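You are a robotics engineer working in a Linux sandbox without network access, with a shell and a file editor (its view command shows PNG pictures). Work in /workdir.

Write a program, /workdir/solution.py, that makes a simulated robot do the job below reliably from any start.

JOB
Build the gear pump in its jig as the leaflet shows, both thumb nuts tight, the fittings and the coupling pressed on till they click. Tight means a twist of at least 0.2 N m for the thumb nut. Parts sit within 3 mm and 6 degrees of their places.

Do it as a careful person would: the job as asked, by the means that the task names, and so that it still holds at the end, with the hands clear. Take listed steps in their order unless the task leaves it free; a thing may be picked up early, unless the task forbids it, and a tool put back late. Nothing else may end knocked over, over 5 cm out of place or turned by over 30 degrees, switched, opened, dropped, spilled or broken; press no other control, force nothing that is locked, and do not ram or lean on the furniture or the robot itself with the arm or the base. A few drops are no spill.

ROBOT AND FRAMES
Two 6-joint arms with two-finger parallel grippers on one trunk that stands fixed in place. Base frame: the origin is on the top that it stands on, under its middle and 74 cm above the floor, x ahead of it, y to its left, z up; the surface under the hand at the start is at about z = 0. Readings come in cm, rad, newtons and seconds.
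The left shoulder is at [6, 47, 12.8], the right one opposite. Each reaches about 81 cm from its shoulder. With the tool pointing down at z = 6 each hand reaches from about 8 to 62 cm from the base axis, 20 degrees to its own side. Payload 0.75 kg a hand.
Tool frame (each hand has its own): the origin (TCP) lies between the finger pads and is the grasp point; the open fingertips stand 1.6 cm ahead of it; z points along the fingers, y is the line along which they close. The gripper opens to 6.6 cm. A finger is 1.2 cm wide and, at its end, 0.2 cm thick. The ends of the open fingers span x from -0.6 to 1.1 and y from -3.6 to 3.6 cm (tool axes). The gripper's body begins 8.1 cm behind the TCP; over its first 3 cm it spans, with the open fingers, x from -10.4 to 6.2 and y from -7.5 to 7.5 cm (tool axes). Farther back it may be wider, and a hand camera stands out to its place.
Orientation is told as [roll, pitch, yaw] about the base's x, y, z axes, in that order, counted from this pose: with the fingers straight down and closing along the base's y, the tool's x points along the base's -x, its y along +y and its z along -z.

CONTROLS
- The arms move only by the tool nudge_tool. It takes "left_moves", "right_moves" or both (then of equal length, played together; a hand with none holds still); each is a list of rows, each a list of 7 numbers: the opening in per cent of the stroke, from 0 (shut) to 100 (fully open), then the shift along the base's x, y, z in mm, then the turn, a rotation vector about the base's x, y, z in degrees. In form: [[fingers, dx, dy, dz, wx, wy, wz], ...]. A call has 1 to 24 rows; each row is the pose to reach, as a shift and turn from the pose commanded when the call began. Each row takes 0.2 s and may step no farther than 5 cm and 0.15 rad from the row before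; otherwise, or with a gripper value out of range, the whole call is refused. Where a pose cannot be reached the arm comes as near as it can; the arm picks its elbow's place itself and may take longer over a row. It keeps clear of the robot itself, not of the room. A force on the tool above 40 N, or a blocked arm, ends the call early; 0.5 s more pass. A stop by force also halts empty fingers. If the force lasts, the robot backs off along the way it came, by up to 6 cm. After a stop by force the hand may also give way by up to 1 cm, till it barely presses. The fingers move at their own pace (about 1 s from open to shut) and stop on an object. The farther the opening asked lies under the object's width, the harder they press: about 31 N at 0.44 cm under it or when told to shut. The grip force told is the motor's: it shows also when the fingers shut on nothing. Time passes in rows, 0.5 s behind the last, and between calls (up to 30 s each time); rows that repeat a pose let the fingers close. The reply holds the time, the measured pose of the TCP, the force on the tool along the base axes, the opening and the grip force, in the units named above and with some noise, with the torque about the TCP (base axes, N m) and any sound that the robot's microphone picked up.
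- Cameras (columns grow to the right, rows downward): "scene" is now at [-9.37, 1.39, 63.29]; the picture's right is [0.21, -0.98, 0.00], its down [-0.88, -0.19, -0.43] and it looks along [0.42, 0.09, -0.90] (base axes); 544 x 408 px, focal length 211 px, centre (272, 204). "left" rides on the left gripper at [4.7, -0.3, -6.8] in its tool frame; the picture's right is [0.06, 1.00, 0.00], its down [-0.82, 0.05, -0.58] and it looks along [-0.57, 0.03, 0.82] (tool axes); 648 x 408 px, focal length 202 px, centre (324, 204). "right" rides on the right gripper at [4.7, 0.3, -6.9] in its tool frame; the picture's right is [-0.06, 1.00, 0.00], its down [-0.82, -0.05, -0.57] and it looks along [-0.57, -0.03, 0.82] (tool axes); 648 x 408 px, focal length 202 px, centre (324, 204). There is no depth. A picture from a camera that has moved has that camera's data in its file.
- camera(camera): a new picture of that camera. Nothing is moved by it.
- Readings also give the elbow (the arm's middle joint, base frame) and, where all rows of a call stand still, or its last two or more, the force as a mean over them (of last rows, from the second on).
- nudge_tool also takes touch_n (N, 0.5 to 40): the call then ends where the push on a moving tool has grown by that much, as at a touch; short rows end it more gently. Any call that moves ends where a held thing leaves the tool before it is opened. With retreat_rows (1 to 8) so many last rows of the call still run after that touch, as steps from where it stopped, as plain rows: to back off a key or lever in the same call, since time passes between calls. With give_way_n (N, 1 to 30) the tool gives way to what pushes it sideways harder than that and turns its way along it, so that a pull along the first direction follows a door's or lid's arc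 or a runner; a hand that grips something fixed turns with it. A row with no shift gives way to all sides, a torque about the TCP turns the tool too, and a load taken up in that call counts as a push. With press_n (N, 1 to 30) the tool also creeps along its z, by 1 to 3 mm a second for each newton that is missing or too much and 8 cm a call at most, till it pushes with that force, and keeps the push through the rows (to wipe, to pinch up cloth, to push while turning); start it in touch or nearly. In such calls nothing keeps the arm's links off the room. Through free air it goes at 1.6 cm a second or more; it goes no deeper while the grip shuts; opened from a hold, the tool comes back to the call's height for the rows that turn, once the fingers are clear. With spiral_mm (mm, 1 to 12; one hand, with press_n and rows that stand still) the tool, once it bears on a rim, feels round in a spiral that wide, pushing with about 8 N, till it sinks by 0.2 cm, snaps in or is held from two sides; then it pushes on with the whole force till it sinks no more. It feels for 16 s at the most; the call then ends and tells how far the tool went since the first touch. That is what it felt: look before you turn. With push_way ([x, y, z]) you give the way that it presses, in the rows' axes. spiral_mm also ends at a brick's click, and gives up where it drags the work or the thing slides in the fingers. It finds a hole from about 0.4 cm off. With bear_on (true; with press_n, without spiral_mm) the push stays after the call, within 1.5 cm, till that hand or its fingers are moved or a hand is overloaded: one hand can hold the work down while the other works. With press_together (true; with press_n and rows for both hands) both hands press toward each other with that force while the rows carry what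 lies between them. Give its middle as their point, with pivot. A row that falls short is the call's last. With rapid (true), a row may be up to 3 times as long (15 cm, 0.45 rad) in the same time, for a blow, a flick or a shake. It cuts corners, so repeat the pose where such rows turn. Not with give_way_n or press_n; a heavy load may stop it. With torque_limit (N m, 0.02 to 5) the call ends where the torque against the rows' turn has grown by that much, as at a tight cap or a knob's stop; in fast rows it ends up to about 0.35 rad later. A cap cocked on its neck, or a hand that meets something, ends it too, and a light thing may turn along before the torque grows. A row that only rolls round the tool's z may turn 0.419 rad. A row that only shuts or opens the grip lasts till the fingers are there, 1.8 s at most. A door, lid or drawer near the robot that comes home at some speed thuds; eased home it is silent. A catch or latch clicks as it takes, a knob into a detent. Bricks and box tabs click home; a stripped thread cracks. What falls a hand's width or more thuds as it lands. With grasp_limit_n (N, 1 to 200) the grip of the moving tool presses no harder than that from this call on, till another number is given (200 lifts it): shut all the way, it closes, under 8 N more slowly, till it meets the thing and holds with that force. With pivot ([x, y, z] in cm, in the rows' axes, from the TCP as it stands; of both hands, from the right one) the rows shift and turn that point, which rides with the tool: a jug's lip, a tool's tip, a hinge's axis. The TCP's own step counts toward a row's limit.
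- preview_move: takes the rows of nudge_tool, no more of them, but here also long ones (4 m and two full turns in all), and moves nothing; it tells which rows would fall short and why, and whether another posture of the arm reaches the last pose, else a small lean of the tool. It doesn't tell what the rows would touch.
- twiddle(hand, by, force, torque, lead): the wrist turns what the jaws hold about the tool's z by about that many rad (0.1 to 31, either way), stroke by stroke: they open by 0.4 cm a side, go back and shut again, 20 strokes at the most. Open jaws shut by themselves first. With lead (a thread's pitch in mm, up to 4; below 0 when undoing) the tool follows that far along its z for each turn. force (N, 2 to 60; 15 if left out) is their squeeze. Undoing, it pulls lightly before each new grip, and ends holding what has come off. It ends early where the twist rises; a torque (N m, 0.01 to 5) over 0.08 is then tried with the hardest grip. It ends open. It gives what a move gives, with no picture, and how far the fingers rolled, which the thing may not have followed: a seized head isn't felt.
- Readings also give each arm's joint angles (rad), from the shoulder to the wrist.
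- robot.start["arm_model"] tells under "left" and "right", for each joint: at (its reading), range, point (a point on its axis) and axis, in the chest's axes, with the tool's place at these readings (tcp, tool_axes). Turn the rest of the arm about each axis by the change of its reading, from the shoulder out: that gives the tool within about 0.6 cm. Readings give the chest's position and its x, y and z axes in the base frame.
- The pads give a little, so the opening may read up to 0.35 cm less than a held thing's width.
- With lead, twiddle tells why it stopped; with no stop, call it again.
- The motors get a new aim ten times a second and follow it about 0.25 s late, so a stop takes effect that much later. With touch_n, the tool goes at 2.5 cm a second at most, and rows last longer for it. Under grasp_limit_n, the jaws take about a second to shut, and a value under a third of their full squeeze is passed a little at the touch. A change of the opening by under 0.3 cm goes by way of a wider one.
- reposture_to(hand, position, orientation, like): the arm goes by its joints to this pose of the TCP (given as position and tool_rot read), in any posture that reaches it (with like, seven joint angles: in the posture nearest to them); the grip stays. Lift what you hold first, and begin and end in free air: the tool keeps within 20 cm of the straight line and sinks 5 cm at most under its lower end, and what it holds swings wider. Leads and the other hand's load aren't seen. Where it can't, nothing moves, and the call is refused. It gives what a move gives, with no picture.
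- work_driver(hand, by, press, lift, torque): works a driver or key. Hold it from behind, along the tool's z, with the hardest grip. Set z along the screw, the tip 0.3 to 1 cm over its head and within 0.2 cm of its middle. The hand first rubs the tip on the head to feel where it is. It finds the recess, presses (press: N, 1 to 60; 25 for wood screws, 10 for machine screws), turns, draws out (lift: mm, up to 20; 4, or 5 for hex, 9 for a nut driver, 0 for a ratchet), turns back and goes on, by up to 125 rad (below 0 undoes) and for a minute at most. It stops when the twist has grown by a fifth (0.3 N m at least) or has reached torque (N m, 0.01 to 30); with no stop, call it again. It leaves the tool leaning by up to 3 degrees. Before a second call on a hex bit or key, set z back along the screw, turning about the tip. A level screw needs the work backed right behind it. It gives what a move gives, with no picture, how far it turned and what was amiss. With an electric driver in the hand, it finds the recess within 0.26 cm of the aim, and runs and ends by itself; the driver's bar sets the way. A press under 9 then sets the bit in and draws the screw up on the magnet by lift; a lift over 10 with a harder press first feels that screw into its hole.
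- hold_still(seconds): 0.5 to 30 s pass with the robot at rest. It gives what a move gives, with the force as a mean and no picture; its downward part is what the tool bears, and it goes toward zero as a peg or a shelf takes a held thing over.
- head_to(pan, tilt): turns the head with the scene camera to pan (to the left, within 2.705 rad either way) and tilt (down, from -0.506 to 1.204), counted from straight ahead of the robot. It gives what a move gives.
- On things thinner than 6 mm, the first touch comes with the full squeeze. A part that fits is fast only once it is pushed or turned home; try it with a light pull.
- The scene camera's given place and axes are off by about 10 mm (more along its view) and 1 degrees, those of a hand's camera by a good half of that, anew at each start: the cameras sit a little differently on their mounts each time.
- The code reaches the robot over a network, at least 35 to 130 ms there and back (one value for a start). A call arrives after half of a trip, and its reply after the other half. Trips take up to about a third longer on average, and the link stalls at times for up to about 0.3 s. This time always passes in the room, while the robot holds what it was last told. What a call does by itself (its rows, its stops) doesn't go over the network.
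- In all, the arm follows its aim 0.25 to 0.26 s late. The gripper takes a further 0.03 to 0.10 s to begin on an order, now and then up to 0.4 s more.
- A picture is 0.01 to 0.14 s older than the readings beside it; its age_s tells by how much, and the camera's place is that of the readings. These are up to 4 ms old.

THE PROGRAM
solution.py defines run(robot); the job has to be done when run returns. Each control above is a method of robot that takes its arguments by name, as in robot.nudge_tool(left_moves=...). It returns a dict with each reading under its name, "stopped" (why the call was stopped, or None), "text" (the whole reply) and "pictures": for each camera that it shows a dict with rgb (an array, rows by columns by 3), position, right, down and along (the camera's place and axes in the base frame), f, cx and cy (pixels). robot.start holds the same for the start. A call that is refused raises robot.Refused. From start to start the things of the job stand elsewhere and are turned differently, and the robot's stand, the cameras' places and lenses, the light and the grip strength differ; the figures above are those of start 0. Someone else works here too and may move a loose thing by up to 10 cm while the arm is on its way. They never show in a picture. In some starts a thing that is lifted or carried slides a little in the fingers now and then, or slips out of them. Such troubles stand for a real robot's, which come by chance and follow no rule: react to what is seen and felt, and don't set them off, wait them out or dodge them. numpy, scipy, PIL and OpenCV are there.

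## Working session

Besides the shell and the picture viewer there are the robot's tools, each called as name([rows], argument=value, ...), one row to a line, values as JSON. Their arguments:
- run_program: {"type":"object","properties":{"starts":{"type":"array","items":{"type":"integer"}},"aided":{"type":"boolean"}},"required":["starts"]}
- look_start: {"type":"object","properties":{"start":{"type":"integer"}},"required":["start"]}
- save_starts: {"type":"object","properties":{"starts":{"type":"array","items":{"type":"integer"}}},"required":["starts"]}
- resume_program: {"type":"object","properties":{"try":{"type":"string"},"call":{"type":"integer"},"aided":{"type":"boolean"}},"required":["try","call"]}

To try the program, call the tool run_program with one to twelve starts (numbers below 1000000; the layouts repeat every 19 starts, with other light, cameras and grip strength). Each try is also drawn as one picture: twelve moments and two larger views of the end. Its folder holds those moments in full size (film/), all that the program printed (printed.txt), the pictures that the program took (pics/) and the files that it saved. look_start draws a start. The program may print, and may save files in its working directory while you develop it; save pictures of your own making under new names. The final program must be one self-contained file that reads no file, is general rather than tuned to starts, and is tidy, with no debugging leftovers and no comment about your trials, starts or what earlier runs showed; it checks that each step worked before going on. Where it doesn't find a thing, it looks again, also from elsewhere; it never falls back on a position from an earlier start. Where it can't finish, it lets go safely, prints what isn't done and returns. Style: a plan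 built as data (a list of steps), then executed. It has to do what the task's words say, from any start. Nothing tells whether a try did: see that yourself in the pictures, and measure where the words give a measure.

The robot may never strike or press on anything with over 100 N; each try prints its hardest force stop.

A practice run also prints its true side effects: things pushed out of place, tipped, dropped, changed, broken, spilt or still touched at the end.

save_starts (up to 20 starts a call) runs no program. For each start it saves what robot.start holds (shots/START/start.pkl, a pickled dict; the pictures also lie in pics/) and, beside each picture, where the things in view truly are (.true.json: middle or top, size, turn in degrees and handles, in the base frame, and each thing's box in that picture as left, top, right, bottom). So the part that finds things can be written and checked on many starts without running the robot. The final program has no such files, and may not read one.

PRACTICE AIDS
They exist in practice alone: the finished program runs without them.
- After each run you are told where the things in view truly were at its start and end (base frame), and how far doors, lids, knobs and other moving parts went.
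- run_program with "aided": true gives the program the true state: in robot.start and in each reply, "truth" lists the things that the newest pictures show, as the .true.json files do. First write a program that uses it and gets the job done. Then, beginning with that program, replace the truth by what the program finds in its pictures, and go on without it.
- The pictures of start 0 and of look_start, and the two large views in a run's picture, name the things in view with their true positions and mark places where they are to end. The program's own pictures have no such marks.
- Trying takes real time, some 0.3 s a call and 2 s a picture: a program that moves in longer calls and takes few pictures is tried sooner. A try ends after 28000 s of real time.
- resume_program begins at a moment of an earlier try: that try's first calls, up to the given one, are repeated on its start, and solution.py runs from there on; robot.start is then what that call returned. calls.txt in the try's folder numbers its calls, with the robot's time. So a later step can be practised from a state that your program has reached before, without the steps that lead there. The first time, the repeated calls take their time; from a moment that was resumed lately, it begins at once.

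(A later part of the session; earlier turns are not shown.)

```bash
cd /workdir; sed -n 66,120p dev/src/d_arm.py; cat dev/src/f_finding.py
```

```text
        reach = self.links[0] * np.sin(q[1]) + self.links[1] * np.sin(q[1] + q[2])
        return np.array([2.5, np.interp(reach, (16, 38, 56), (9, 18, 21)), 5, 2.5, 3.5, 3]) * 1e-3

    @property
    def tool(self):
        return self.tool_at(self.joints)

    def take(self, reply):
        T = pose(reply[self.side + "_position"])
        T[:3, :3] = Rotation.from_euler("xyz", reply[self.side + "_tool_rot"]).as_matrix()
        self.told = T @ DOWN
        self.joints = self.unchain(self.told @ moved(pose(), np.median(self.offsets, 0)))
        self.opening = reply[self.side + "_gripper_width"]
        self.heard += str(reply.get("heard") or "")
        self.reply = reply

    def lose_aim(self):
        self.aim, self.ways, self.aim_known = self.joints, np.zeros(6), False

    def fix_aim(self):
        """In free air, command the pose that is read, so that the aim of the joints is known again."""
        if not self.aim_known:
            self.lose_aim()
            position, orientation = (list(self.reply[self.side + key]) for key in ("_position", "_tool_rot"))
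            with suppress(self.robot.Refused):
                self.take(self.robot.reposture_to(hand=self.side, position=position, orientation=orientation))
                self.aim_known = True

    def send(self, aims, **options):
        """Aim the joints at these values in turn. False if the move is cut short."""
        rows = gap(self.chain(self.aim), self.chain(aims))
        rows = [[float(self.grip), *(10 * row[:3]).tolist(), *np.degrees(row[3:]).tolist()] for row in rows]
        self.take(self.robot.nudge_tool(**{self.side + "_moves": rows}, **options))
        self.aim, whole = aims[-1], not self.reply["stopped"] and not any("out of reach" in key for key in self.reply)
        if not whole:
            self.lose_aim()
        if self.load and self.grip == 0 and self.opening < max(self.load.kind.width - 0.7, 0.35):
            raise Lost(self.load, "has left the fingers")
        return whole

    def follow(self, path, **options):
        """Go through these joint values, leading each joint by its friction. False if cut short."""
        ways, mark, aims = self.ways, self.joints, [self.aim]
        lead = self.aim - mark - ways * self.friction(mark)
        for q in path:
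            going = np.abs(q - mark) > 0.0008
            ways, mark = np.where(going, np.sign(q - mark), ways), np.where(going, q, mark)
            aim = q + lead + ways * self.friction(q)
            step = gap(self.chain(aims[-1]), self.chain(aim))
            aims += list(np.linspace(aims[-1], aim, int(max(norm(step[:3]) / 4.6, norm(step[3:]) / 0.14)) + 2)[1:])
        self.ways = ways
        return all(self.send(np.array(aims[first:first + 24]), **options) for first in range(1, len(aims), 24))

    def swing(self, *goals):
        """Go by the joints through these values, easing into the last."""


# ---------------------------------------------------------------- finding things

CELL = 0.25
CELLS = lattice(np.arange(-8, 72, CELL), np.arange(-56, 56, CELL), [0]).reshape(320, 448, 3)
ROUGH = spread((0.6, 0.6, 0.15), (0.004, 0.004, 0.07))     # how well a chart tells a pose
LIKELY = 0.7                                                # the merit from which a thing counts as found
JITTER = spread(0.04, 0.002)                                # what one move adds to the doubt of a pose
NOTHING = Fit(pose(), ROUGH, ROUGH, 0, 0)
WARM, GREY = {"red", "orange", "bronze", "brass", "warm"}, {"steel", "white"}


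class Chart:
    """Several views of the bench laid over each other, with what is known blanked out."""

    def __init__(self, views, furniture):
        self.views = views
        self.clear = [dict.fromkeys(view.paints, ~view.covered(view.blockers + furniture, 4)) for view in views]

    def blank(self, kind, T):
        """Where this thing shows, the pictures tell nothing more of its paints."""
        paints = {paint for paint, _, _ in kind.marks} | GREY
        paints |= WARM if paints & WARM else set()
        for view, clear in zip(self.views, self.clear):
            margin = 1 + int(0.5 * view.focal / norm(origin(T) - origin(view.camera)))
            free = ~view.covered([(kind.shape, T)], min(margin, 8))
            for paint in clear if kind is LEAFLET else paints:
                clear[paint] = clear[paint] & free

    def layer(self, paint, z, slack):
        """How much of a paint shows at each cell of that height, or within slack cells of it."""
        total, weights = 0.0, 0.04
        for view, clear in zip(self.views, self.clear):
            back = inv(view.camera)
            plane = np.c_[back[:3, 1] * CELL, back[:3, 0] * CELL, carry(back, CELLS[0, :1] + z * Z)[0]]
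            warp = np.array([[view.focal, 0, view.centre[0]], [0, view.focal, view.centre[1]], [0, 0, 1]]) @ plane
            weight, values = (cv2.warpPerspective(np.float32(image), warp, CELLS.shape[1::-1], flags=cv2.INTER_LINEAR | cv2.WARP_INVERSE_MAP)
                              for image in (clear[paint], view.paints[paint] * clear[paint]))
            sight = origin(view.camera) - z * Z - CELLS[::4, ::4]
            sharpness = (sight @ view.camera[:3, 2] < -1) * np.clip(sight[..., 2] * 600 / norm(sight) ** 3, 0, 1)
            weight *= cv2.resize(sharpness, CELLS.shape[1::-1])
            total, weights = total + weight * cv2.dilate(values, np.ones((2 * slack + 1,) * 2)), weights + weight
        return total / weights / 255

    def spots(self, kind, allowed, count=4):
        """The few poses on the allowed cells at which the paints tell best of a standing thing of this kind."""
        slight, stride, edge = kind.shape.corners[:, 0].max() < 0.7, 1 if kind.turns > 2 else 2, 100
        layers = [np.pad(self.layer(paint, spots[0, 2], int(slight and weight > 0)), edge) for paint, spots, weight in kind.marks]
        angles = [0.0] if kind.turns > 2 else np.radians(np.arange(0, 360 / kind.turns, 4))
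        cells, allowed = CELLS[::stride, ::stride], allowed[::stride, ::stride]
        scores = np.zeros((len(angles), *allowed.shape), np.float32)
        for angle, sheet in zip(angles, scores):
            for layer, (_, spots, weight) in zip(layers, kind.marks):
                for row, column in np.rint(carry(about(Z, angle), spots)[:, :2] / CELL).astype(int) + edge:
                    sheet += weight / len(spots) * layer[row:row + CELLS.shape[0]:stride, column:column + CELLS.shape[1]:stride]
        best = (cv2.blur(scores[0], (3, 3)) if slight else scores.max(0)) * allowed
        least, poses = max(0.5 * best.max(), 0.15), []
        while len(poses) < count and best.max() > least:
            row, column = np.unravel_index(np.argmax(best), best.shape)
            poses.append(pose(cells[row, column], angles[np.argmax(scores[:, row, column])] * Z))
            best *= norm(cells - cells[row, column]) > max(kind.radius, 2.5)
        return poses


def cells_of(shape, T, margin, z):
    """The cells that lie within margin of a shape at that height."""
    cells = norm(CELLS - origin(T) * [1, 1, 0]) < norm(shape.corners).max() + 1
    cells[cells] = shape.distance(carry(inv(T), CELLS[cells] + z * Z)) < margin
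    return cells


def best_views(views, kind, T, others):
    """The few views that show a thing at this pose largest and most whole."""
    points = carry(T, kind.shape.corners[::1 + len(kind.shape.corners) // 24])
    return sorted(views, key=lambda view: view.sees(points, others).mean() ** 2 / norm(origin(T) - origin(view.camera)))[-4:]


def height_at(relief, points):
    row, column = np.moveaxis(np.rint((points - CELLS[0, 0])[..., :2] / CELL).astype(int), -1, 0)
    return relief[row.clip(0, len(relief) - 1), column.clip(0, len(relief[0]) - 1)]


class Finder(Bench):

    def overview(self):
        """A picture from the head, with both arms out of the way."""
        for arm in self.arms:
            self.park(arm)
        self.robot.head_to(pan=0.0, tilt=1.1)
        picture = self.robot.camera(camera="scene")["pictures"]["scene"]
        return View(picture, camera_pose(picture))

    def floor(self):
        """The cells on which a loose thing may stand."""
        free = (CELLS[..., 0] > -6) & (CELLS[..., 0] < 62) & (np.abs(CELLS[..., 1]) < 50)
        for shape, T in self.furniture + [(thing.kind.shape, thing.pose) for thing in self.things if thing.kind.height > 10]:
            free &= ~cells_of(shape, T, -0.3, 1.0)
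        return free & ~cells_of(JIG, self.jig, 0, 2.0)

    def rough_out(self, scene):
        """Find the jig and the leaflet in the head's picture."""
        poses = Chart([scene], self.furniture).spots(STAND, self.floor() & (np.abs(CELLS[..., 1]) < 30), 1)
        if not poses:
            raise Trouble("the jig is not to be seen")
        self.jig = poses[0] @ about(Z, wrapped(heading(poses[0]), np.pi) - heading(poses[0]))
        self.take_stock([scene], [LEAFLET])

    def true_up(self, scene):
        """Correct the head camera's pose by the jig, whose place the hands have measured."""
        covariance = spread(1.0, 0.015)
        start = climb(contrast(scene, JIG, self.jig, 2), self.jig, covariance, count=1000)
        found = fit([scene], JIG, self.jig, covariance, start, (3, 2, 1.5))
        if found.support > 0.5:
            scene.camera = self.jig @ inv(found.pose) @ scene.camera
        return scene

    def chart(self, views):
        """A chart of these views without the things that are known."""
        chart = Chart(views, self.furniture)
        for kind, T in [(STAND, self.jig)] + [(thing.kind, thing.pose) for thing in self.things]:
            chart.blank(kind, T)
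        return chart

    def homes(self, kind):
        """The empty places on the holders that things of this kind are kept on."""
        holder, places = HOLDERS.get(kind, (None, []))
        poses = [thing.pose @ pose(place) for thing in self.things if thing.kind is holder for place in places]
        return [T for T in poses if all(norm(origin(T) - origin(thing.pose)) > 1 for thing in self.things)]

    def guesses(self, kind, T):
        """The poses that a standing thing may have that is roughly at T."""
        poses = [T @ about(Z, angle) for angle in {1: (0, np.pi), 2: (0, np.pi / 2), 12: TOOTH * np.arange(3) / 3}.get(kind.turns, [0])]
        if JIG.distance(origin(inv(self.jig) @ T) + 0.4 * Z) < 0.8 and T[2, 3] < 0.3:
            poses += [pose(PLATE_TOP * Z) @ each for each in poses]
        return poses

    def standing(self, chart, kind):
        """The best fit of a thing of this kind that stands upright on the chart."""
        tall, others, fits = kind.height > 10, self.obstacles(), [NOTHING]
        doubt = spread((1.5, 1.5, 0.05), (0.004, 0.004, 0.07)) if tall else ROUGH
        for T in self.homes(kind) or chart.spots(kind, CELLS[..., 0] > self.jig[0, 3] if tall else self.floor()):
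            views = best_views(chart.views, kind, T, others)
            fits += [recognise(views, kind, guess, doubt, others) for guess in self.guesses(kind, T)]
        return best_of(fits)

    def take_stock(self, views, kinds):
        """Find a standing thing for each of these kinds. Returns the kinds for which the views show none."""
        chart, missing = self.chart(views), []
        for kind in kinds:
            found = self.standing(chart, kind)
            if found.merit > LIKELY * (0.6 if kind.turns == 12 else 1):
                self.things.append(Thing(kind, found.pose, ROUGH))
                chart.blank(kind, found.pose)
            else:
                missing.append(kind)
        return missing

    def survey(self):
        """Calibrate both arms and find what stands on the bench."""
        scene, views = self.overview(), []
        self.rough_out(scene)
        for arm in self.arms:
            arm.find_mount([arm.lens])
            views += [(arm, view) for view in self.calibrate(arm)]
        views = self.sweep(self.floor(), [arm.place(view) for arm, view in views], 12)
        self.things = []
        for kind in self.take_stock(views + [self.true_up(scene)], STOCK):
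            if kind.width:
                with suppress(Missing):
                    self.search(kind)

    def measure(self, view, thing):
        """Refine a standing thing's pose by this view."""
        rough, others = thing.doubt is ROUGH, self.obstacles(thing)
        found = best_of(recognise([view], thing.kind, T, thing.doubt + JITTER, others) for T in (self.guesses(thing.kind, thing.pose) if rough else [thing.pose]))
        if found.merit < (0.75 if rough else 0.45):
            raise Lost(thing)
        thing.pose, thing.doubt = found.pose, found.covariance

    def sweep(self, cells, views, looks):
        """Add pictures from the hands to the views till these cells are well seen."""
        spots = CELLS[::12, ::12][cells[::12, ::12]]

        def sharpness(cameras, lens):
            local = carry(inv(cameras), spots)
            heights = origin(cameras)[..., 2:]
            seen = lens.read(~lens.covered(lens.blockers, 4), lens.project(carry(lens.camera, local))) * (local[..., 2] > 1)
            return seen * np.minimum(heights * 800 / norm(local) ** 3, 1)

        options = []
        for arm in self.arms:
            joints = self.vantages(arm, self.random.choice(spots, 500) + self.random.uniform((-12, -12, 15), (12, 12, 24), (500, 3)))
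            options.append((joints, sharpness(arm.tool_at(joints) @ arm.mount, arm.field())))
        seen, chosen = sum((sharpness(view.camera, view) for view in views), np.zeros(len(spots))), []
        for _ in range(looks):
            gains = [(np.exp(-seen) * (1 - np.exp(-gain))).sum(-1) for _, gain in options]
            side = np.argmax([gain.max(initial=0) for gain in gains])
            if len(gains[side]):
                joints, gain = options[side]
                chosen.append((side, joints[np.argmax(gains[side])]))
                seen = seen + gain[np.argmax(gains[side])]
        return views + [self.look_from(self.arms[side], joints) for side, joints in sorted(chosen, key=lambda pair: (pair[0], pair[1][5]))]

    # ------------------------------------------------------------ things gone astray

    def close_ups(self, place, size, height):
        """Three pictures of a place from near by but above that height, from sides as unlike as can be had."""
        places = place * [1, 1, 0] + self.random.uniform((-14, -14, max(height + 4, 8)), (14, 14, 20), (3000, 3))
        marks, options = circle(size, place[2] + 0.5, place, 8), []
        for arm in self.arms:
            joints = self.vantages(arm, places, marks, 3.0)
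            eyes = origin(arm.tool_at(joints) @ arm.mount)
            hidden = ~unhidden(eyes, place + Z, self.obstacles())
            sights, chosen = unit(eyes - place), []
            merit = sights[:, 2] - 0.05 * norm(eyes - place) - hidden
            for _ in range(min(3, len(joints))):
                unlike = np.min([norm(sights - sights[index]) for index in chosen] + [np.full(len(joints), 0.9)], 0)
                chosen.append(np.argmax(merit + 1.5 * unlike))
            options.append(((merit[chosen] + 3).sum(), arm, joints[chosen]))
        _, arm, chosen = max(options, key=lambda option: option[0])
        return [self.look_from(arm, joints) for joints in sorted(chosen, key=lambda joints: joints[5])]

    def relief(self):
        """For each cell, the top of what is known to stand on it."""
        heights = np.zeros(CELLS.shape[:2])
        for shape, T in self.obstacles()[len(self.furniture):]:
            near = norm(CELLS - origin(T) * [1, 1, 0]) < norm(shape.corners).max()
            for solid in shape.solids:
                over = solid.hides(carry(inv(T), CELLS[near] - Z), origin(inv(T) @ pose(origin(T) + 1000 * Z)), 0)
                heights[near] = np.maximum(heights[near], over * carry(T, solid.corners)[:, 2].max())
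        return heights

    def inspect(self, kind, place, span, likely):
        """The best fit of a thing of this kind within span of a place, however it lies, or in one of the likely poses."""
        relief, others, corners = self.relief(), self.obstacles(), kind.shape.corners
        skin = np.r_[corners, corners * [1, 1, 0] + kind.middle, corners * [0.5, 0.5, 1]]
        views = self.close_ups(place * [1, 1, 0] + Z * height_at(relief, place), min(span / 2 + kind.radius, 5), kind.height)
        if not views:
            return NOTHING
        views = [view.overlook(others) for view in views]
        spots, guesses = place * [1, 1, 0] + lattice(*[np.arange(-span, span + 0.1, 0.25)] * 2, [0]), []
        for T in kind.attitudes():
            points = carry(T, skin)
            lifts = (height_at(relief, spots[:, None] + points) - points[:, 2]).max(1)
            raised = lifts > 0.1 - points[:, 2].min()
            poses = pose(np.r_[spots - points[:, 2].min() * Z, spots[raised] + np.outer(lifts[raised], Z)]) @ T
            scores = joint_likeness(views, kind, pose(place * [1, 1, 0] + np.median(lifts) * Z) @ T, 2.0)(poses)
            scores -= 0.5 * np.maximum(-clearance(poses, skin[::7], others, 0.1) - 0.4, 0)
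            guesses.append((scores.max(), poses[np.argmax(scores)]))
        likely = [T for T in [*likely, *self.homes(kind)] if norm((origin(T) - place)[:2]) < span + 2]
        fits = []
        for T in [T for _, T in sorted(guesses, key=lambda guess: -guess[0])[:6]] + likely:
            rough = recognise(views, kind, T, pivoted(spread(0.25, 0.15), T, kind.middle), others).pose
            fits += [recognise(views, kind, each, pivoted(spread(0.08, 0.05), each, kind.middle), others)
                     for each in ([rough] if kind.flips or kind.turns < 12 else [rough, rough @ kind.flip])]
        for found in fits:
            middle = carry(found.pose, kind.middle[None])[0]
            if all(norm((middle - origin(T))[:2]) > 1 for T in likely):
                depth = -min(clearance(found.pose, skin, others), carry(found.pose, skin)[:, 2].min())
                found.merit -= 1.5 * max(depth - 0.2, 0)
            found.merit -= 0.1 * sum(other is kind and norm(middle - spot) < 1.5 for other, spot in self.letdowns)
        return max(fits, key=lambda found: found.merit + 0.1 * np.log1p(found.support * found.count))

    def recount(self, views, cells):
        """Find anew the loose things that stand on these cells; one that is not found keeps its place."""
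        for thing in sorted(self.things, key=lambda thing: STOCK.index(thing.kind)):
            if not thing.fitted and tilt(thing.pose) < 0.1 and height_at(cells, origin(thing.pose)):
                self.things.remove(thing)
                if self.take_stock(views, [thing.kind]):
                    self.things.append(thing)

    def leads(self, kind, last):
        """Places worth a close look for a thing of this kind, each with the span to search, from near its last place to all over."""
        floor = self.floor()
        rounds = [(floor, 16)] * 2
        if last is not None:
            rounds.insert(0, (floor & (norm((CELLS - last)[..., :2]) < 15), 6))
            yield last, 3.0
        for cells, looks in rounds:
            views = self.sweep(cells, [], looks) + ([self.true_up(self.overview())] if cells is floor else [])
            self.recount(views, cells)
            chart = self.chart(views)
            found = self.standing(chart, kind)
            places = [origin(T) for T in [found.pose] * int(found.merit > 0.5) + chart.spots(kind.blot(), cells, 3)]
            yield from ((place, 2.0) for index, place in enumerate(places) if not index or norm((place - places[0])[:2]) > 1.5)
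            yield from ((place, 5.0) for place in carry(self.jig, lattice([0], (0, -7, 7), [0]))
                        if cells is floor or norm((place - last)[:2]) < 15)

    def search(self, kind, last=None, likely=()):
        """Find a thing of this kind that is not among the known ones."""
        found = NOTHING
        for place, span in self.leads(kind, last):
            found = best_of([found, self.inspect(kind, place, span, likely)])
            if found.merit > 0.95:
                break
        if found.merit < 0.6:
            raise Missing(f"the {kind.name} is nowhere to be seen")
        T = found.pose @ kind.flip if kind.flips and tilt(found.pose) > np.pi / 2 else found.pose
        self.things.append(Thing(kind, T, found.covariance + JITTER))
        return self.things[-1]
```

```bash
cd /workdir; cat dev/src/g_handling.py dev/src/h_job.py
```

```text
# ---------------------------------------------------------------- picking and placing

OVERHEAD = 9.2      # a load that is carried this high clears the pump
RELAY = 9.0         # the strain that makes it worth putting a thing down on the way


@dataclass
class Hold:
    """A way to take a thing from where it is to where it is to be."""
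    arm: Arm
    take: np.ndarray    # the tool's pose at either end
    put: np.ndarray
    start: np.ndarray   # the thing's pose at either end
    goal: np.ndarray
    strain: float


def tool_for(kind, held, goal, near):
    """The tool's pose, turned much as near is, at which a thing held so is at goal."""
    if kind.round:
        now = near @ held
        return moved(now, np.r_[origin(goal) - origin(now), np.cross(now[:3, 2], goal[:3, 2])]) @ inv(held)
    poses = goal @ kind.spins @ inv(held)
    return poses[np.argmin(norm(gap(near, poses)[:, 3:]))]


def top_over(thing, tool):
    """How far the top of a thing stands above the point where that tool pinches."""
    return carry(thing.pose, thing.kind.shape.corners)[:, 2].max() - carry(tool, thing.kind.pinch[None])[0, 2]


class Handler(Finder):
    setbacks = 0        # with each of them, other ways to turn the hand are favoured

    def strain(self, arm, poses, opening, width, obstacles):
        """How awkward each of these poses of the tool is; infinite where it cannot be had."""
        joints = arm.joints_for(poses)
        room = np.minimum(arm.room(joints), arm.room(arm.joints_for(pose(3.5 * Z) @ poses)) + 0.05)
        good = (room > 0.04) & (poses[..., 2, 2] < -0.5)
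        points, shut = hand_points(min(opening, STROKE)), hand_points(width)
        points = np.r_[points, shut[shut[:, 2] > 0]]
        clear = np.minimum(clearance(poses[good], points, obstacles, 1.2), carry(poses[good], points[points[:, 2] < 0])[..., 2].min(-1))
        strains = np.full(good.shape, np.inf)
        strains[good] = (3 * (1.2 - clear) ** 2 + 60 * np.maximum(0.2 - clear, 0) + 6 * np.maximum(0.3 - room[good], 0)
                         + joints[good][:, 3] ** 2 + 0.05 * np.abs(joints[good][:, 5])
                         + 0.5 * min(self.setbacks, 2) * (1 + np.cos(2 * joints[good][:, 5] + 2.4 * self.setbacks)))
        return strains

    def best_hold(self, thing, start, goal, arms, steepest):
        """The least awkward way to take the thing from start to goal, leaning no more than steepest there."""
        kind, obstacles, holds = thing.kind, self.obstacles(thing), []
        fallen = tilt(start) > 0.3 and kind.turns > 2
        grips, bearings, leans = lattice([kind.grip, kind.height / 2][:1 + fallen], kind.bearings, np.radians(np.arange(-180, 180, 7.5))).T
        grasps = along(Z, grips) @ about(Z, bearings) @ about(Y, leans) @ DOWN @ pose(-kind.pinch)
        extras = fallen * (kind.grip - grips + min(self.setbacks, 2) * (1 + np.cos(5 * leans + 4 * grips + 2.4 * self.setbacks)))
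        ends = [T @ kind.spins @ grasps[:, None] for T in (start, goal)]
        leans = [np.pi - tilt(poses) for poses in ends]
        fair = (leans[0].min(1) < (max(kind.steepest, 0.41) if tilt(start) < 0.1 and tilt(goal) < 0.1 else 1)) & (leans[1].min(1) < steepest)
        shies = along(Z, [0, max(0.5 - kind.grip, 0)])
        for arm in arms:
            strains = [self.strain(arm, shy @ poses[fair], kind.width + gape, kind.width, obstacles)
                       + lean[fair] + 3 * lean[fair] ** 2 + 30 * poses[fair][..., 2, 1] ** 2
                       for poses, shy, gape, lean in zip(ends, shies, (1.8, 0.8), leans)]
            totals = strains[0].min(1) + strains[1].min(1) + extras[fair]
            if np.isfinite(totals).any():
                best = np.argmin(totals)
                take, put = (poses[fair][best, np.argmin(strain[best])] for poses, strain in zip(ends, strains))
                holds.append(Hold(arm, take, put, start, goal, totals[best]))
        return min(holds, key=lambda hold: hold.strain, default=Hold(None, start, goal, start, goal, np.inf))

    def free_spots(self, thing, near):
        """A few places on the bench with room for a hand, where both arms come."""
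        spots = lattice(np.arange(12, 44, 2), np.arange(-24, 25, 2), [0])
        size = thing.kind.radius
        room = clearance(pose(spots), np.array([[0, 0, 0.3], [0, 0, 2]]), self.obstacles(thing), size + 5) - size
        reach = np.max([norm((spots - arm.shoulder)[:, :2]) for arm in self.arms], 0)
        merit, chosen = room - 0.4 * np.maximum(reach - 54, 0) - 0.02 * norm(spots - near), []
        for _ in range(3):
            chosen.append(spots[np.argmax(merit)])
            merit[norm(spots - chosen[-1]) < 5] = -np.inf
        return chosen

    def next_hold(self, thing, goal):
        """The hold that takes the thing to goal, or else to a place from which that is easier."""
        kind = thing.kind
        starts = [thing.pose] + [thing.pose @ kind.flip] * int(kind.flips and tilt(thing.pose) > 1.3)
        options = [(hold.strain, hold) for hold in (self.best_hold(thing, start, goal, self.arms, kind.steepest) for start in starts)]
        if min(strain for strain, _ in options) > RELAY:
            yaws = about(Z, np.arange(4) * np.pi / 2)
            stances = np.r_[yaws[:4 if kind.turns == 1 else 1], yaws[:4 * (tilt(thing.pose) > 0.6 and kind.turns > 2)] @ kind.lying]
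            for T in (pose(self.free_spots(thing, origin(thing.pose)))[:, None] @ stances).reshape(-1, 4, 4):
                if tilt(T) < 0.1:
                    onward = self.best_hold(thing, T, goal, self.arms, kind.steepest).strain
                else:
                    onward = self.best_hold(thing, T, pose(origin(T) * [1, 1, 0]), self.arms, 1.0).strain + RELAY + 3
                firsts = [self.best_hold(thing, start, T, self.arms, 1.0) for start in starts]
                options += [(first.strain + RELAY - 2 + onward, first) for first in firsts]
        least, best = min(options, key=lambda option: option[0])
        if least > 80:
            raise Lost(thing, "lies where no hand can take it")
        return best

    def reach_up(self, arm, T, *rises):
        """Joints for T raised by the first of these heights that the arm can reach."""
        joints = arm.joints_for(along(Z, rises) @ T)
        return joints[np.argmax(arm.room(joints) > 0)]

    def rise(self, arm, height):
        """Go straight up, as far as the arm can."""
        arm.line(arm.tool_at(self.reach_up(arm, arm.tool, *np.linspace(height, 0.2, 8))), 0.9)

    def lift(self, arm):
        """Raise the arm's load off its footing; from the pump, above all that stands there."""
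        corners = carry(inv(self.jig) @ arm.tool @ arm.load.pose, arm.load.kind.shape.corners)
        on_pump = (np.abs(corners.mean(0)[:2]) < (3.5, 7.5)).all()
        self.rise(arm, max(OVERHEAD - corners[:, 2].min(), 1) if on_pump else 2.5)

    def first_look(self, arm, thing, take, over):
        """Look at the thing from above the grasp, and from another side than the grasp itself will."""
        shifts = lattice((-3.5, -2, 0), (-2.5, 0, 2.5), (-4, -2.5, -1))
        poses = pose(over * Z) @ take @ pose(shifts)
        joints, middle = arm.joints_for(poses), carry(thing.pose, thing.kind.middle[None])[0]
        rows = View(arm.lens, pose()).project(carry(inv(poses @ arm.mount), middle[None]))[:, 0, 1]
        parallax = norm(unit(origin(poses @ arm.mount) - middle) - unit(origin(take @ arm.mount) - middle))
        merit = (parallax - 0.03 * shifts[:, 2] - 0.02 * np.maximum(65 - rows, 0) - 9 * (arm.room(joints) < 0)
                 - 0.06 * np.abs(shifts[:, 1]) + clearance(poses, hand_points(STROKE)[::2], self.obstacles(), 2))
        self.travel(arm, joints[np.argmax(merit)])
        return arm.look()

    def grasp(self, thing, hold, steepest):
        """Look at the thing and close the fingers on it. Returns the hold as it came out."""
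        kind, arm, thing.pose = thing.kind, self.take_turn(hold.arm), hold.start
        over = top_over(thing, hold.take) + 1.3
        arm.grip = min(100 * (kind.width + 1.8) / STROKE, 100)
        self.measure(self.first_look(arm, thing, hold.take, over), thing)
        hold, before = self.best_hold(thing, thing.pose, hold.goal, [arm], steepest), thing.pose
        if hold.strain > 70:
            raise Trouble(f"the {arm.side} hand cannot take the {kind.name} as it lies")
        self.travel(arm, self.reach_up(arm, hold.take, over + 1.5, over + 0.5))
        arm.line(pose(over * Z) @ hold.take)
        self.measure(arm.look(), thing)
        take = tool_for(kind, inv(hold.take) @ before, thing.pose, hold.take)
        take[2, 3] += max(0.06 - carry(take, hand_points(kind.width))[:, 2].min(), 0)
        arm.line(pose(0.7 * Z) @ take, 0.8)
        arm.settle(take, kind.pinch, 0.1, 2)
        if arm.lower(take, kind.pinch) < 0.4:
            arm.set_opening(0)
        if abs(arm.opening - kind.width + 0.15) > 0.35:
            self.withdraw(arm, kind.width + 1.8, over)
            raise Lost(thing, "was missed by the fingers")
        held = inv(arm.tool) @ thing.pose
        held[1, 3] -= carry(held, kind.grip * Z[None])[0, 1]
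        thing.pose, thing.doubt = held, turned(thing.doubt, inv(arm.tool)) + spread((0.04, 0.03, 0.04), (0.01, 0.015, 0.02))
        self.things.remove(thing)
        arm.load = thing
        return hold

    def gauge(self, arm, joints, play=0.35):
        """Look at the load on the way to above these joint values. True if it has slid down or turned (by up to play) in the fingers."""
        thing, kind, views = arm.load, arm.load.kind.bare(), []
        tool, pinch = arm.tool_at(joints), pose(kind.pinch)
        height = OVERHEAD + tool[2, 3] - carry(tool @ thing.pose, kind.shape.corners)[:, 2].min()
        for nearer in (8, 4, 0):
            self.travel(arm, self.raised(arm, joints, height, nearer))
            views.append(arm.look())
            views[-1].camera, views[-1].blockers = arm.mount, [(fingers(arm.opening), pose())]
        firm, guesses = recognise(views, kind, thing.pose, thing.doubt + spread((0.04, 0.01, 0.04), (0.003, 0.01, 0.005))), []
        drops = np.arange(-0.6, 1.5, 0.04)
        for angle in np.arange(-play, play, 0.05):
            T = pinch @ about(Y, angle) @ inv(pinch) @ thing.pose
            poses = along(-tool[2, :3] * [1, 0, 1], drops) @ T
            scores = joint_likeness(views, kind, T, 1.0)(poses) - 0.1 * abs(angle) - 0.03 * np.abs(drops)
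            guesses.append((scores.max(), poses[np.argmax(scores)]))
        slid = best_of(recognise(views, kind, T, thing.doubt + pivoted(spread((0.02, 0.01, 0.06), (0.003, 0.025, 0.005)), T, origin(inv(T) @ pinch)))
                       for _, T in sorted(guesses, key=lambda guess: -guess[0])[:2])
        found = slid if slid.merit > firm.merit + 0.06 else firm
        thing.pose, thing.doubt = found.pose, found.covariance
        return found is slid

    def withdraw(self, arm, opening, rise):
        arm.set_opening(opening)
        self.rise(arm, rise)

    def let_go(self, arm):
        thing, arm.load = arm.load, None
        thing.pose, thing.doubt = arm.tool @ thing.pose, spread(0.12, 0.02)
        self.things.append(thing)
        self.withdraw(arm, thing.kind.width + 0.8, top_over(thing, arm.tool) + 2)

    def set_down(self, arm, goal, near):
        """Put the arm's load on the bench, with the tool turned much as near is."""
        thing = arm.load
        self.gauge(arm, self.reach_up(arm, tool_for(thing.kind, thing.pose, goal, near), 3, 2))
        put = tool_for(thing.kind, thing.pose, goal, near)
        self.travel(arm, self.reach_up(arm, put, 3, 2))
        arm.line(pose(1.0 * Z) @ put, 0.8)
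        arm.settle(put, origin(thing.pose), 0.2)
        arm.lower(pose(-0.6 * Z) @ put, origin(thing.pose), 0.35, push=0.25)
        resting = put @ thing.pose
        self.let_go(arm)
        thing.pose, thing.doubt = resting, spread((0.25, 0.25, 0.1), 0.02)

    def put_aside(self, arm):
        """Put the arm's load on a free part of the bench."""
        self.lift(arm)
        self.gauge(arm, arm.joints, 1.6)
        thing, kind, foot = arm.load, arm.load.kind, origin(arm.tool @ arm.load.pose)
        stances = about(Z, np.arange(16) * np.pi / 8)[:, None] @ np.array([pose(), kind.lying][:1 + (kind.turns > 2)])
        goals = (pose(self.free_spots(thing, foot))[:, None] @ stances.reshape(-1, 4, 4)).reshape(-1, 4, 4)
        tools = goals @ inv(thing.pose)
        best = np.argmin(self.strain(arm, tools, kind.width + 0.8, kind.width, self.obstacles()) + 5 * tilt(goals))
        self.set_down(arm, goals[best], tools[best])


# ---------------------------------------------------------------- the job

LEAD = 0.0175       # how far a thumb nut sinks for each rad
SWEEP = 2.8         # how far the tool rolls either way
TIGHT = 0.2         # N m
TURNING = 60        # a nut that is not tight after so many rad is not on its thread
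ATTEMPTS = 10
DITHER = [(0, 0, 0), (0, 0, 0), (0.12, 0, 0), (-0.06, 0.1, 0), (-0.06, -0.1, 0)]


@dataclass
class Step:
    """Fit a part of this kind. Heights are those of its underside, in the jig's frame."""
    kind: Kind
    place: tuple
    seat: float         # where it ends
    entry: float        # where its close fit begins
    clear: float        # above which it meets nothing
    finish: str = "rest"

    @property
    def stop(self):
        """How far the part is lowered before it is finished."""
        return self.entry if self.finish == "screw" else self.seat


class Builder(Handler):
    fast = False        # whether the present step's part has clicked or got tight
    turned = 0.0        # how far it has been screwed on

    def fitted(self, kind):
        return [thing for thing in self.things if thing.fitted and thing.kind is kind]

    def sight_jig(self, view, arm):
        """Where the jig lies as the arm reckons at this moment."""
        shape = Shape().join(JIG, pose())
        for thing in self.things:
            if thing.fitted:
                shape.join(thing.kind.shape, inv(self.jig) @ thing.pose, edges=thing.kind in (HOUSING, COVER))
        others = [(thing.kind.shape, thing.pose) for thing in self.things if not thing.fitted]
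        others += [(arm.load.kind.shape, arm.tool @ arm.load.pose)] if arm.load else []
        found = fit([view], shape, self.jig, spread(0.1, 0.005), others=others)
        return found.pose if found.support > 0.4 else self.jig

    def place_of(self, step, height):
        """The pose of the step's part at that height over its place."""
        turn = 0.0
        if step.kind is IDLER_GEAR:
            turn = TOOTH / 2 - heading(inv(self.jig) @ self.fitted(DRIVE_GEAR)[0].pose)
        return self.jig @ pose((*step.place, height), turn * Z)

    def line_up(self, arm, step, near, dither):
        """Look at the held part's place. Returns the tool's pose for its stop."""
        view, thing = arm.look(), arm.load
        shift = self.sight_jig(view, arm) @ inv(self.jig)
        if step.kind is IDLER_GEAR:
            mate = self.fitted(DRIVE_GEAR)[0]
            found = fit([view], mate.kind.shape, shift @ mate.pose, spread(0.05, (0.01, 0.01, 0.03)), others=[(thing.kind.shape, arm.tool @ thing.pose)])
            mate.pose = inv(shift) @ found.pose
        return pose(dither) @ tool_for(thing.kind, thing.pose, shift @ self.place_of(step, step.stop), near)

    def sink(self, arm, target):
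        """Lower a part that has entered its place. True if it gets down to the target."""
        foot = origin(arm.load.pose)
        depth = origin((arm.tool - target) @ pose(foot))[2]
        return arm.lower(pose(-(depth + 0.15) * Z) @ arm.tool, foot) < 0.7

    def insert(self, arm, step, near):
        """Bring the held part to its place and lower it to its stop."""
        thing, entry, clear = arm.load, step.entry - step.stop, step.clear - step.stop
        kind, goal = thing.kind, self.place_of(step, step.stop)
        for tries, dither in enumerate(DITHER):
            slid = self.gauge(arm, self.reach_up(arm, tool_for(kind, thing.pose, goal, near), clear + 2.5, clear + 1.6), 1.6 if tries else 0.35)
            target = tool_for(kind, thing.pose, goal, near)
            if slid and (np.pi - tilt(target) > kind.steepest + 0.05 or self.strain(arm, target[None], kind.width + 0.8, kind.width, self.obstacles())[0] > 25):
                raise Trouble(f"the {kind.name} has slid too far in the fingers")
            self.travel(arm, self.reach_up(arm, target, clear + 2.5, clear + 1.6))
            arm.line(pose((clear + 1.2) * Z) @ target, 0.8)
            target, foot = self.line_up(arm, step, near, dither), origin(thing.pose)
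            if clear > entry:
                arm.lower(pose((clear + 0.4) * Z) @ target, foot)
                arm.settle(target, foot, 0.07)
            arm.lower(pose((entry + 0.5) * Z) @ target, foot)
            target, foot = self.line_up(arm, step, near, dither), origin(thing.pose)
            arm.settle(target, foot)
            left = arm.lower(pose((entry - 0.45) * Z) @ target, foot, 0.33)
            if left < 0.9 if step.finish == "screw" else left < 0.2 and self.sink(arm, target):
                return
            arm.line(pose(1.0 * Z) @ arm.tool, 0.5)
            self.lift(arm)
        raise Trouble(f"the {kind.name} does not go in")

    def tighten(self, arm):
        """Turn on by small steps. True once the nut bears a twist well over the one asked for."""
        twists = [0.0]
        while len(twists) < 20 and arm.joints[5] < JOINT_HIGH[5] - 0.04:
            arm.shove(np.r_[np.zeros(5), 0.03])
            twists.append(arm.reply[arm.side + "_ft_torque"][2])
            if min(twists[-2:]) > 1.8 * TIGHT:
                return True
        return len(twists) > 10 and np.median(twists[-5:]) > 1.4 * TIGHT

    def screw_on(self, arm):
        """Turn the nut that stands on its stud, stroke by stroke. True once it is tight."""
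        centre, begun = origin(arm.tool @ pose(NUT.pinch)), self.turned
        centre[2] = (arm.tool @ arm.load.pose)[2, 3] + NUT.grip
        while self.turned < TURNING:
            start = arm.joints[5]
            if not arm.roll(SWEEP, 0.14, torque_limit=TIGHT) and self.tighten(arm):
                return True
            self.turned += max(arm.joints[5] - start, 1)
            arm.set_opening(NUT.width + 1.1)
            arm.roll(-SWEEP, 0.4, rapid=True)
            goal = pose(centre - min(LEAD * (self.turned - begun + SWEEP), 0.7) * Z, Z * heading(arm.tool @ DOWN)) @ DOWN @ pose(-NUT.pinch)
            arm.lower(goal, NUT.pinch, 0.3)
            arm.settle(goal, NUT.pinch, 0.1, 2)
            arm.set_opening(0)
        return False

    def press_home(self, arm):
        """Press ever harder on the held part. True once it clicks."""
        def clicked():
            return "snap" in arm.heard or "click" in arm.heard
        bend, count = arm.bend(4, origin(arm.load.pose)), 0
        while count < (2 if clicked() else 7):
            count += 1
            if not arm.shove(bend):
                return clicked()
        arm.shove(-count * bend)
        return clicked()

    def offset(self, thing, step):
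        """How far the thing is beside the step's seat, and how far above it."""
        miss, corners = inv(self.place_of(step, step.seat)) @ thing.pose, thing.kind.shape.corners
        aside = norm(carry(miss, thing.kind.middle[None])[0, :2]) + max(tilt(miss) - 0.08, 0) * 3
        return aside, (carry(miss, corners) - corners)[:, 2].max()

    def accept(self, thing, step):
        """Count the thing as fitted if it sits in the step's seat."""
        aside, above = self.offset(thing, step)
        thing.fitted = aside < 0.3 and above < (0.5 if self.fast else 0.35) and (self.fast or step.finish == "rest")
        if thing.fitted:
            seat = self.place_of(step, step.seat)
            thing.pose = seat @ about(Z, heading(inv(seat) @ thing.pose) if thing.kind.turns == 12 else 0.0)
        return thing.fitted

    def check(self, arm, thing, step):
        """See that the part that was let go sits in its place."""
        view, seat = arm.look(), self.place_of(step, step.seat)
        shift = self.sight_jig(view, arm) @ inv(self.jig)
        seat = shift @ seat @ about(Z, heading(inv(seat) @ thing.pose) if thing.kind.turns == 12 else 0.0)
        seated, left = (recognise([view], thing.kind, T, thing.doubt, self.obstacles(thing)) for T in (seat, thing.pose))
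        found = left if left.merit > seated.merit + 0.1 else seated
        thing.pose = inv(shift) @ found.pose
        if found.merit < 0.45 or not self.accept(thing, step):
            raise Lost(thing, "is not seen in its seat")

    def part_for(self, step):
        loose = [thing for thing in self.things if thing.kind is step.kind and not thing.fitted]
        seat = origin(self.place_of(step, step.seat))
        return min(loose, key=lambda thing: norm(origin(thing.pose) - seat)) if loose else self.search(step.kind)

    def attempt(self, step):
        """Take the step's part one stage further. True once it is fitted."""
        thing, goal = self.part_for(step), self.place_of(step, step.stop)
        if self.accept(thing, step):
            return True
        aside, above = self.offset(thing, step)
        threaded = step.finish == "screw" and aside < 0.3 and above < step.entry - step.seat + 0.3 and self.turned < TURNING
        hold = self.best_hold(thing, thing.pose, goal, self.arms, step.kind.steepest) if threaded else self.next_hold(thing, goal)
        hold = self.grasp(thing, hold, step.kind.steepest if hold.goal is goal else 1.0)
        arm = hold.arm
        if not threaded:
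            arm.heard, self.turned = "", 0.0
            self.lift(arm)
            if hold.goal is not goal:
                self.set_down(arm, hold.goal, hold.put)
                return False
            self.insert(arm, step, hold.put)
        try:
            self.fast = step.finish != "rest" and {"screw": self.screw_on, "press": self.press_home}[step.finish](arm)
        finally:
            self.let_go(arm)
        self.check(arm, thing, step)
        return True

    def recover(self, step, trouble):
        """Empty the hands, and find the thing again that was lost."""
        if isinstance(trouble, Lost):
            thing = trouble.thing
            for arm in self.arms:
                if arm.load is thing:
                    self.let_go(arm)
            self.things = [other for other in self.things if other is not thing]
            last = origin(thing.pose @ pose(thing.kind.middle))
            self.letdowns.append((thing.kind, last))
            self.search(thing.kind, last, [self.place_of(step, step.seat), thing.pose])
        for arm in self.arms:
            if arm.load:
                self.put_aside(arm)

    def carry_out(self, step):
        """Fit the step's part, whatever goes amiss on the way."""
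        self.fast, self.turned, self.setbacks, trouble = False, 0.0, 0, None
        for _ in range(ATTEMPTS):
            try:
                if trouble:
                    self.recover(step, trouble)
                trouble = None
                if self.attempt(step):
                    return
            except (Trouble, self.robot.Refused) as error:
                print(f"Fitting the {step.kind.name}: {error}.")
                trouble, self.setbacks = error, self.setbacks + 1
        raise Missing(f"the {step.kind.name} could not be fitted")

    def stand_down(self):
        """Put down what is held and take both hands away."""
        for arm in self.arms:
            if arm.load:
                with suppress(Trouble, self.robot.Refused):
                    self.put_aside(arm)
            with suppress(Trouble, self.robot.Refused):
                if arm.load:
                    self.let_go(arm)
                self.park(arm)


PLAN = [
    Step(AXLE, IDLER_HOLE, seat=1.8, entry=BASE_TOP, clear=BASE_TOP),
    *(Step(DOWEL, hole, seat=1.8, entry=BASE_TOP, clear=BASE_TOP) for hole in DOWEL_HOLES),
    Step(DRIVE_GEAR, DRIVE_HOLE, seat=1.9, entry=BASE_TOP, clear=BASE_TOP),
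    Step(IDLER_GEAR, IDLER_HOLE, seat=BASE_TOP, entry=4.4, clear=5.6),
    Step(HOUSING, (0, 0), seat=BASE_TOP, entry=5.4, clear=8.1),
    Step(COVER, (0, 0), seat=HOUSING_TOP, entry=5.6, clear=8.1),
    *(Step(WASHER, stud, seat=COVER_TOP, entry=STUD_TOP, clear=STUD_TOP) for stud in STUDS),
    Step(BUSH, DRIVE_HOLE, seat=4.7, entry=COVER_TOP, clear=8.1),
    *(Step(NUT, stud, seat=6.0, entry=STUD_TOP, clear=STUD_TOP, finish="screw") for stud in STUDS),
    Step(INLET, INLET_PORT, seat=4.8, entry=COVER_TOP, clear=COVER_TOP, finish="press"),
    Step(OUTLET, OUTLET_PORT, seat=4.8, entry=COVER_TOP, clear=COVER_TOP, finish="press"),
    Step(COUPLING, DRIVE_HOLE, seat=6.9, entry=8.1, clear=8.1, finish="press"),
]


def run(robot):
    builder, done = Builder(robot), 0
    try:
        builder.survey()
        for step in PLAN:
            builder.carry_out(step)
            done += 1
        print("The pump is built.")
    except Exception as error:
        print(f"Stopped: {error}. Not fitted: {', '.join(step.kind.name for step in PLAN[done:])}.")
    builder.stand_down()
```

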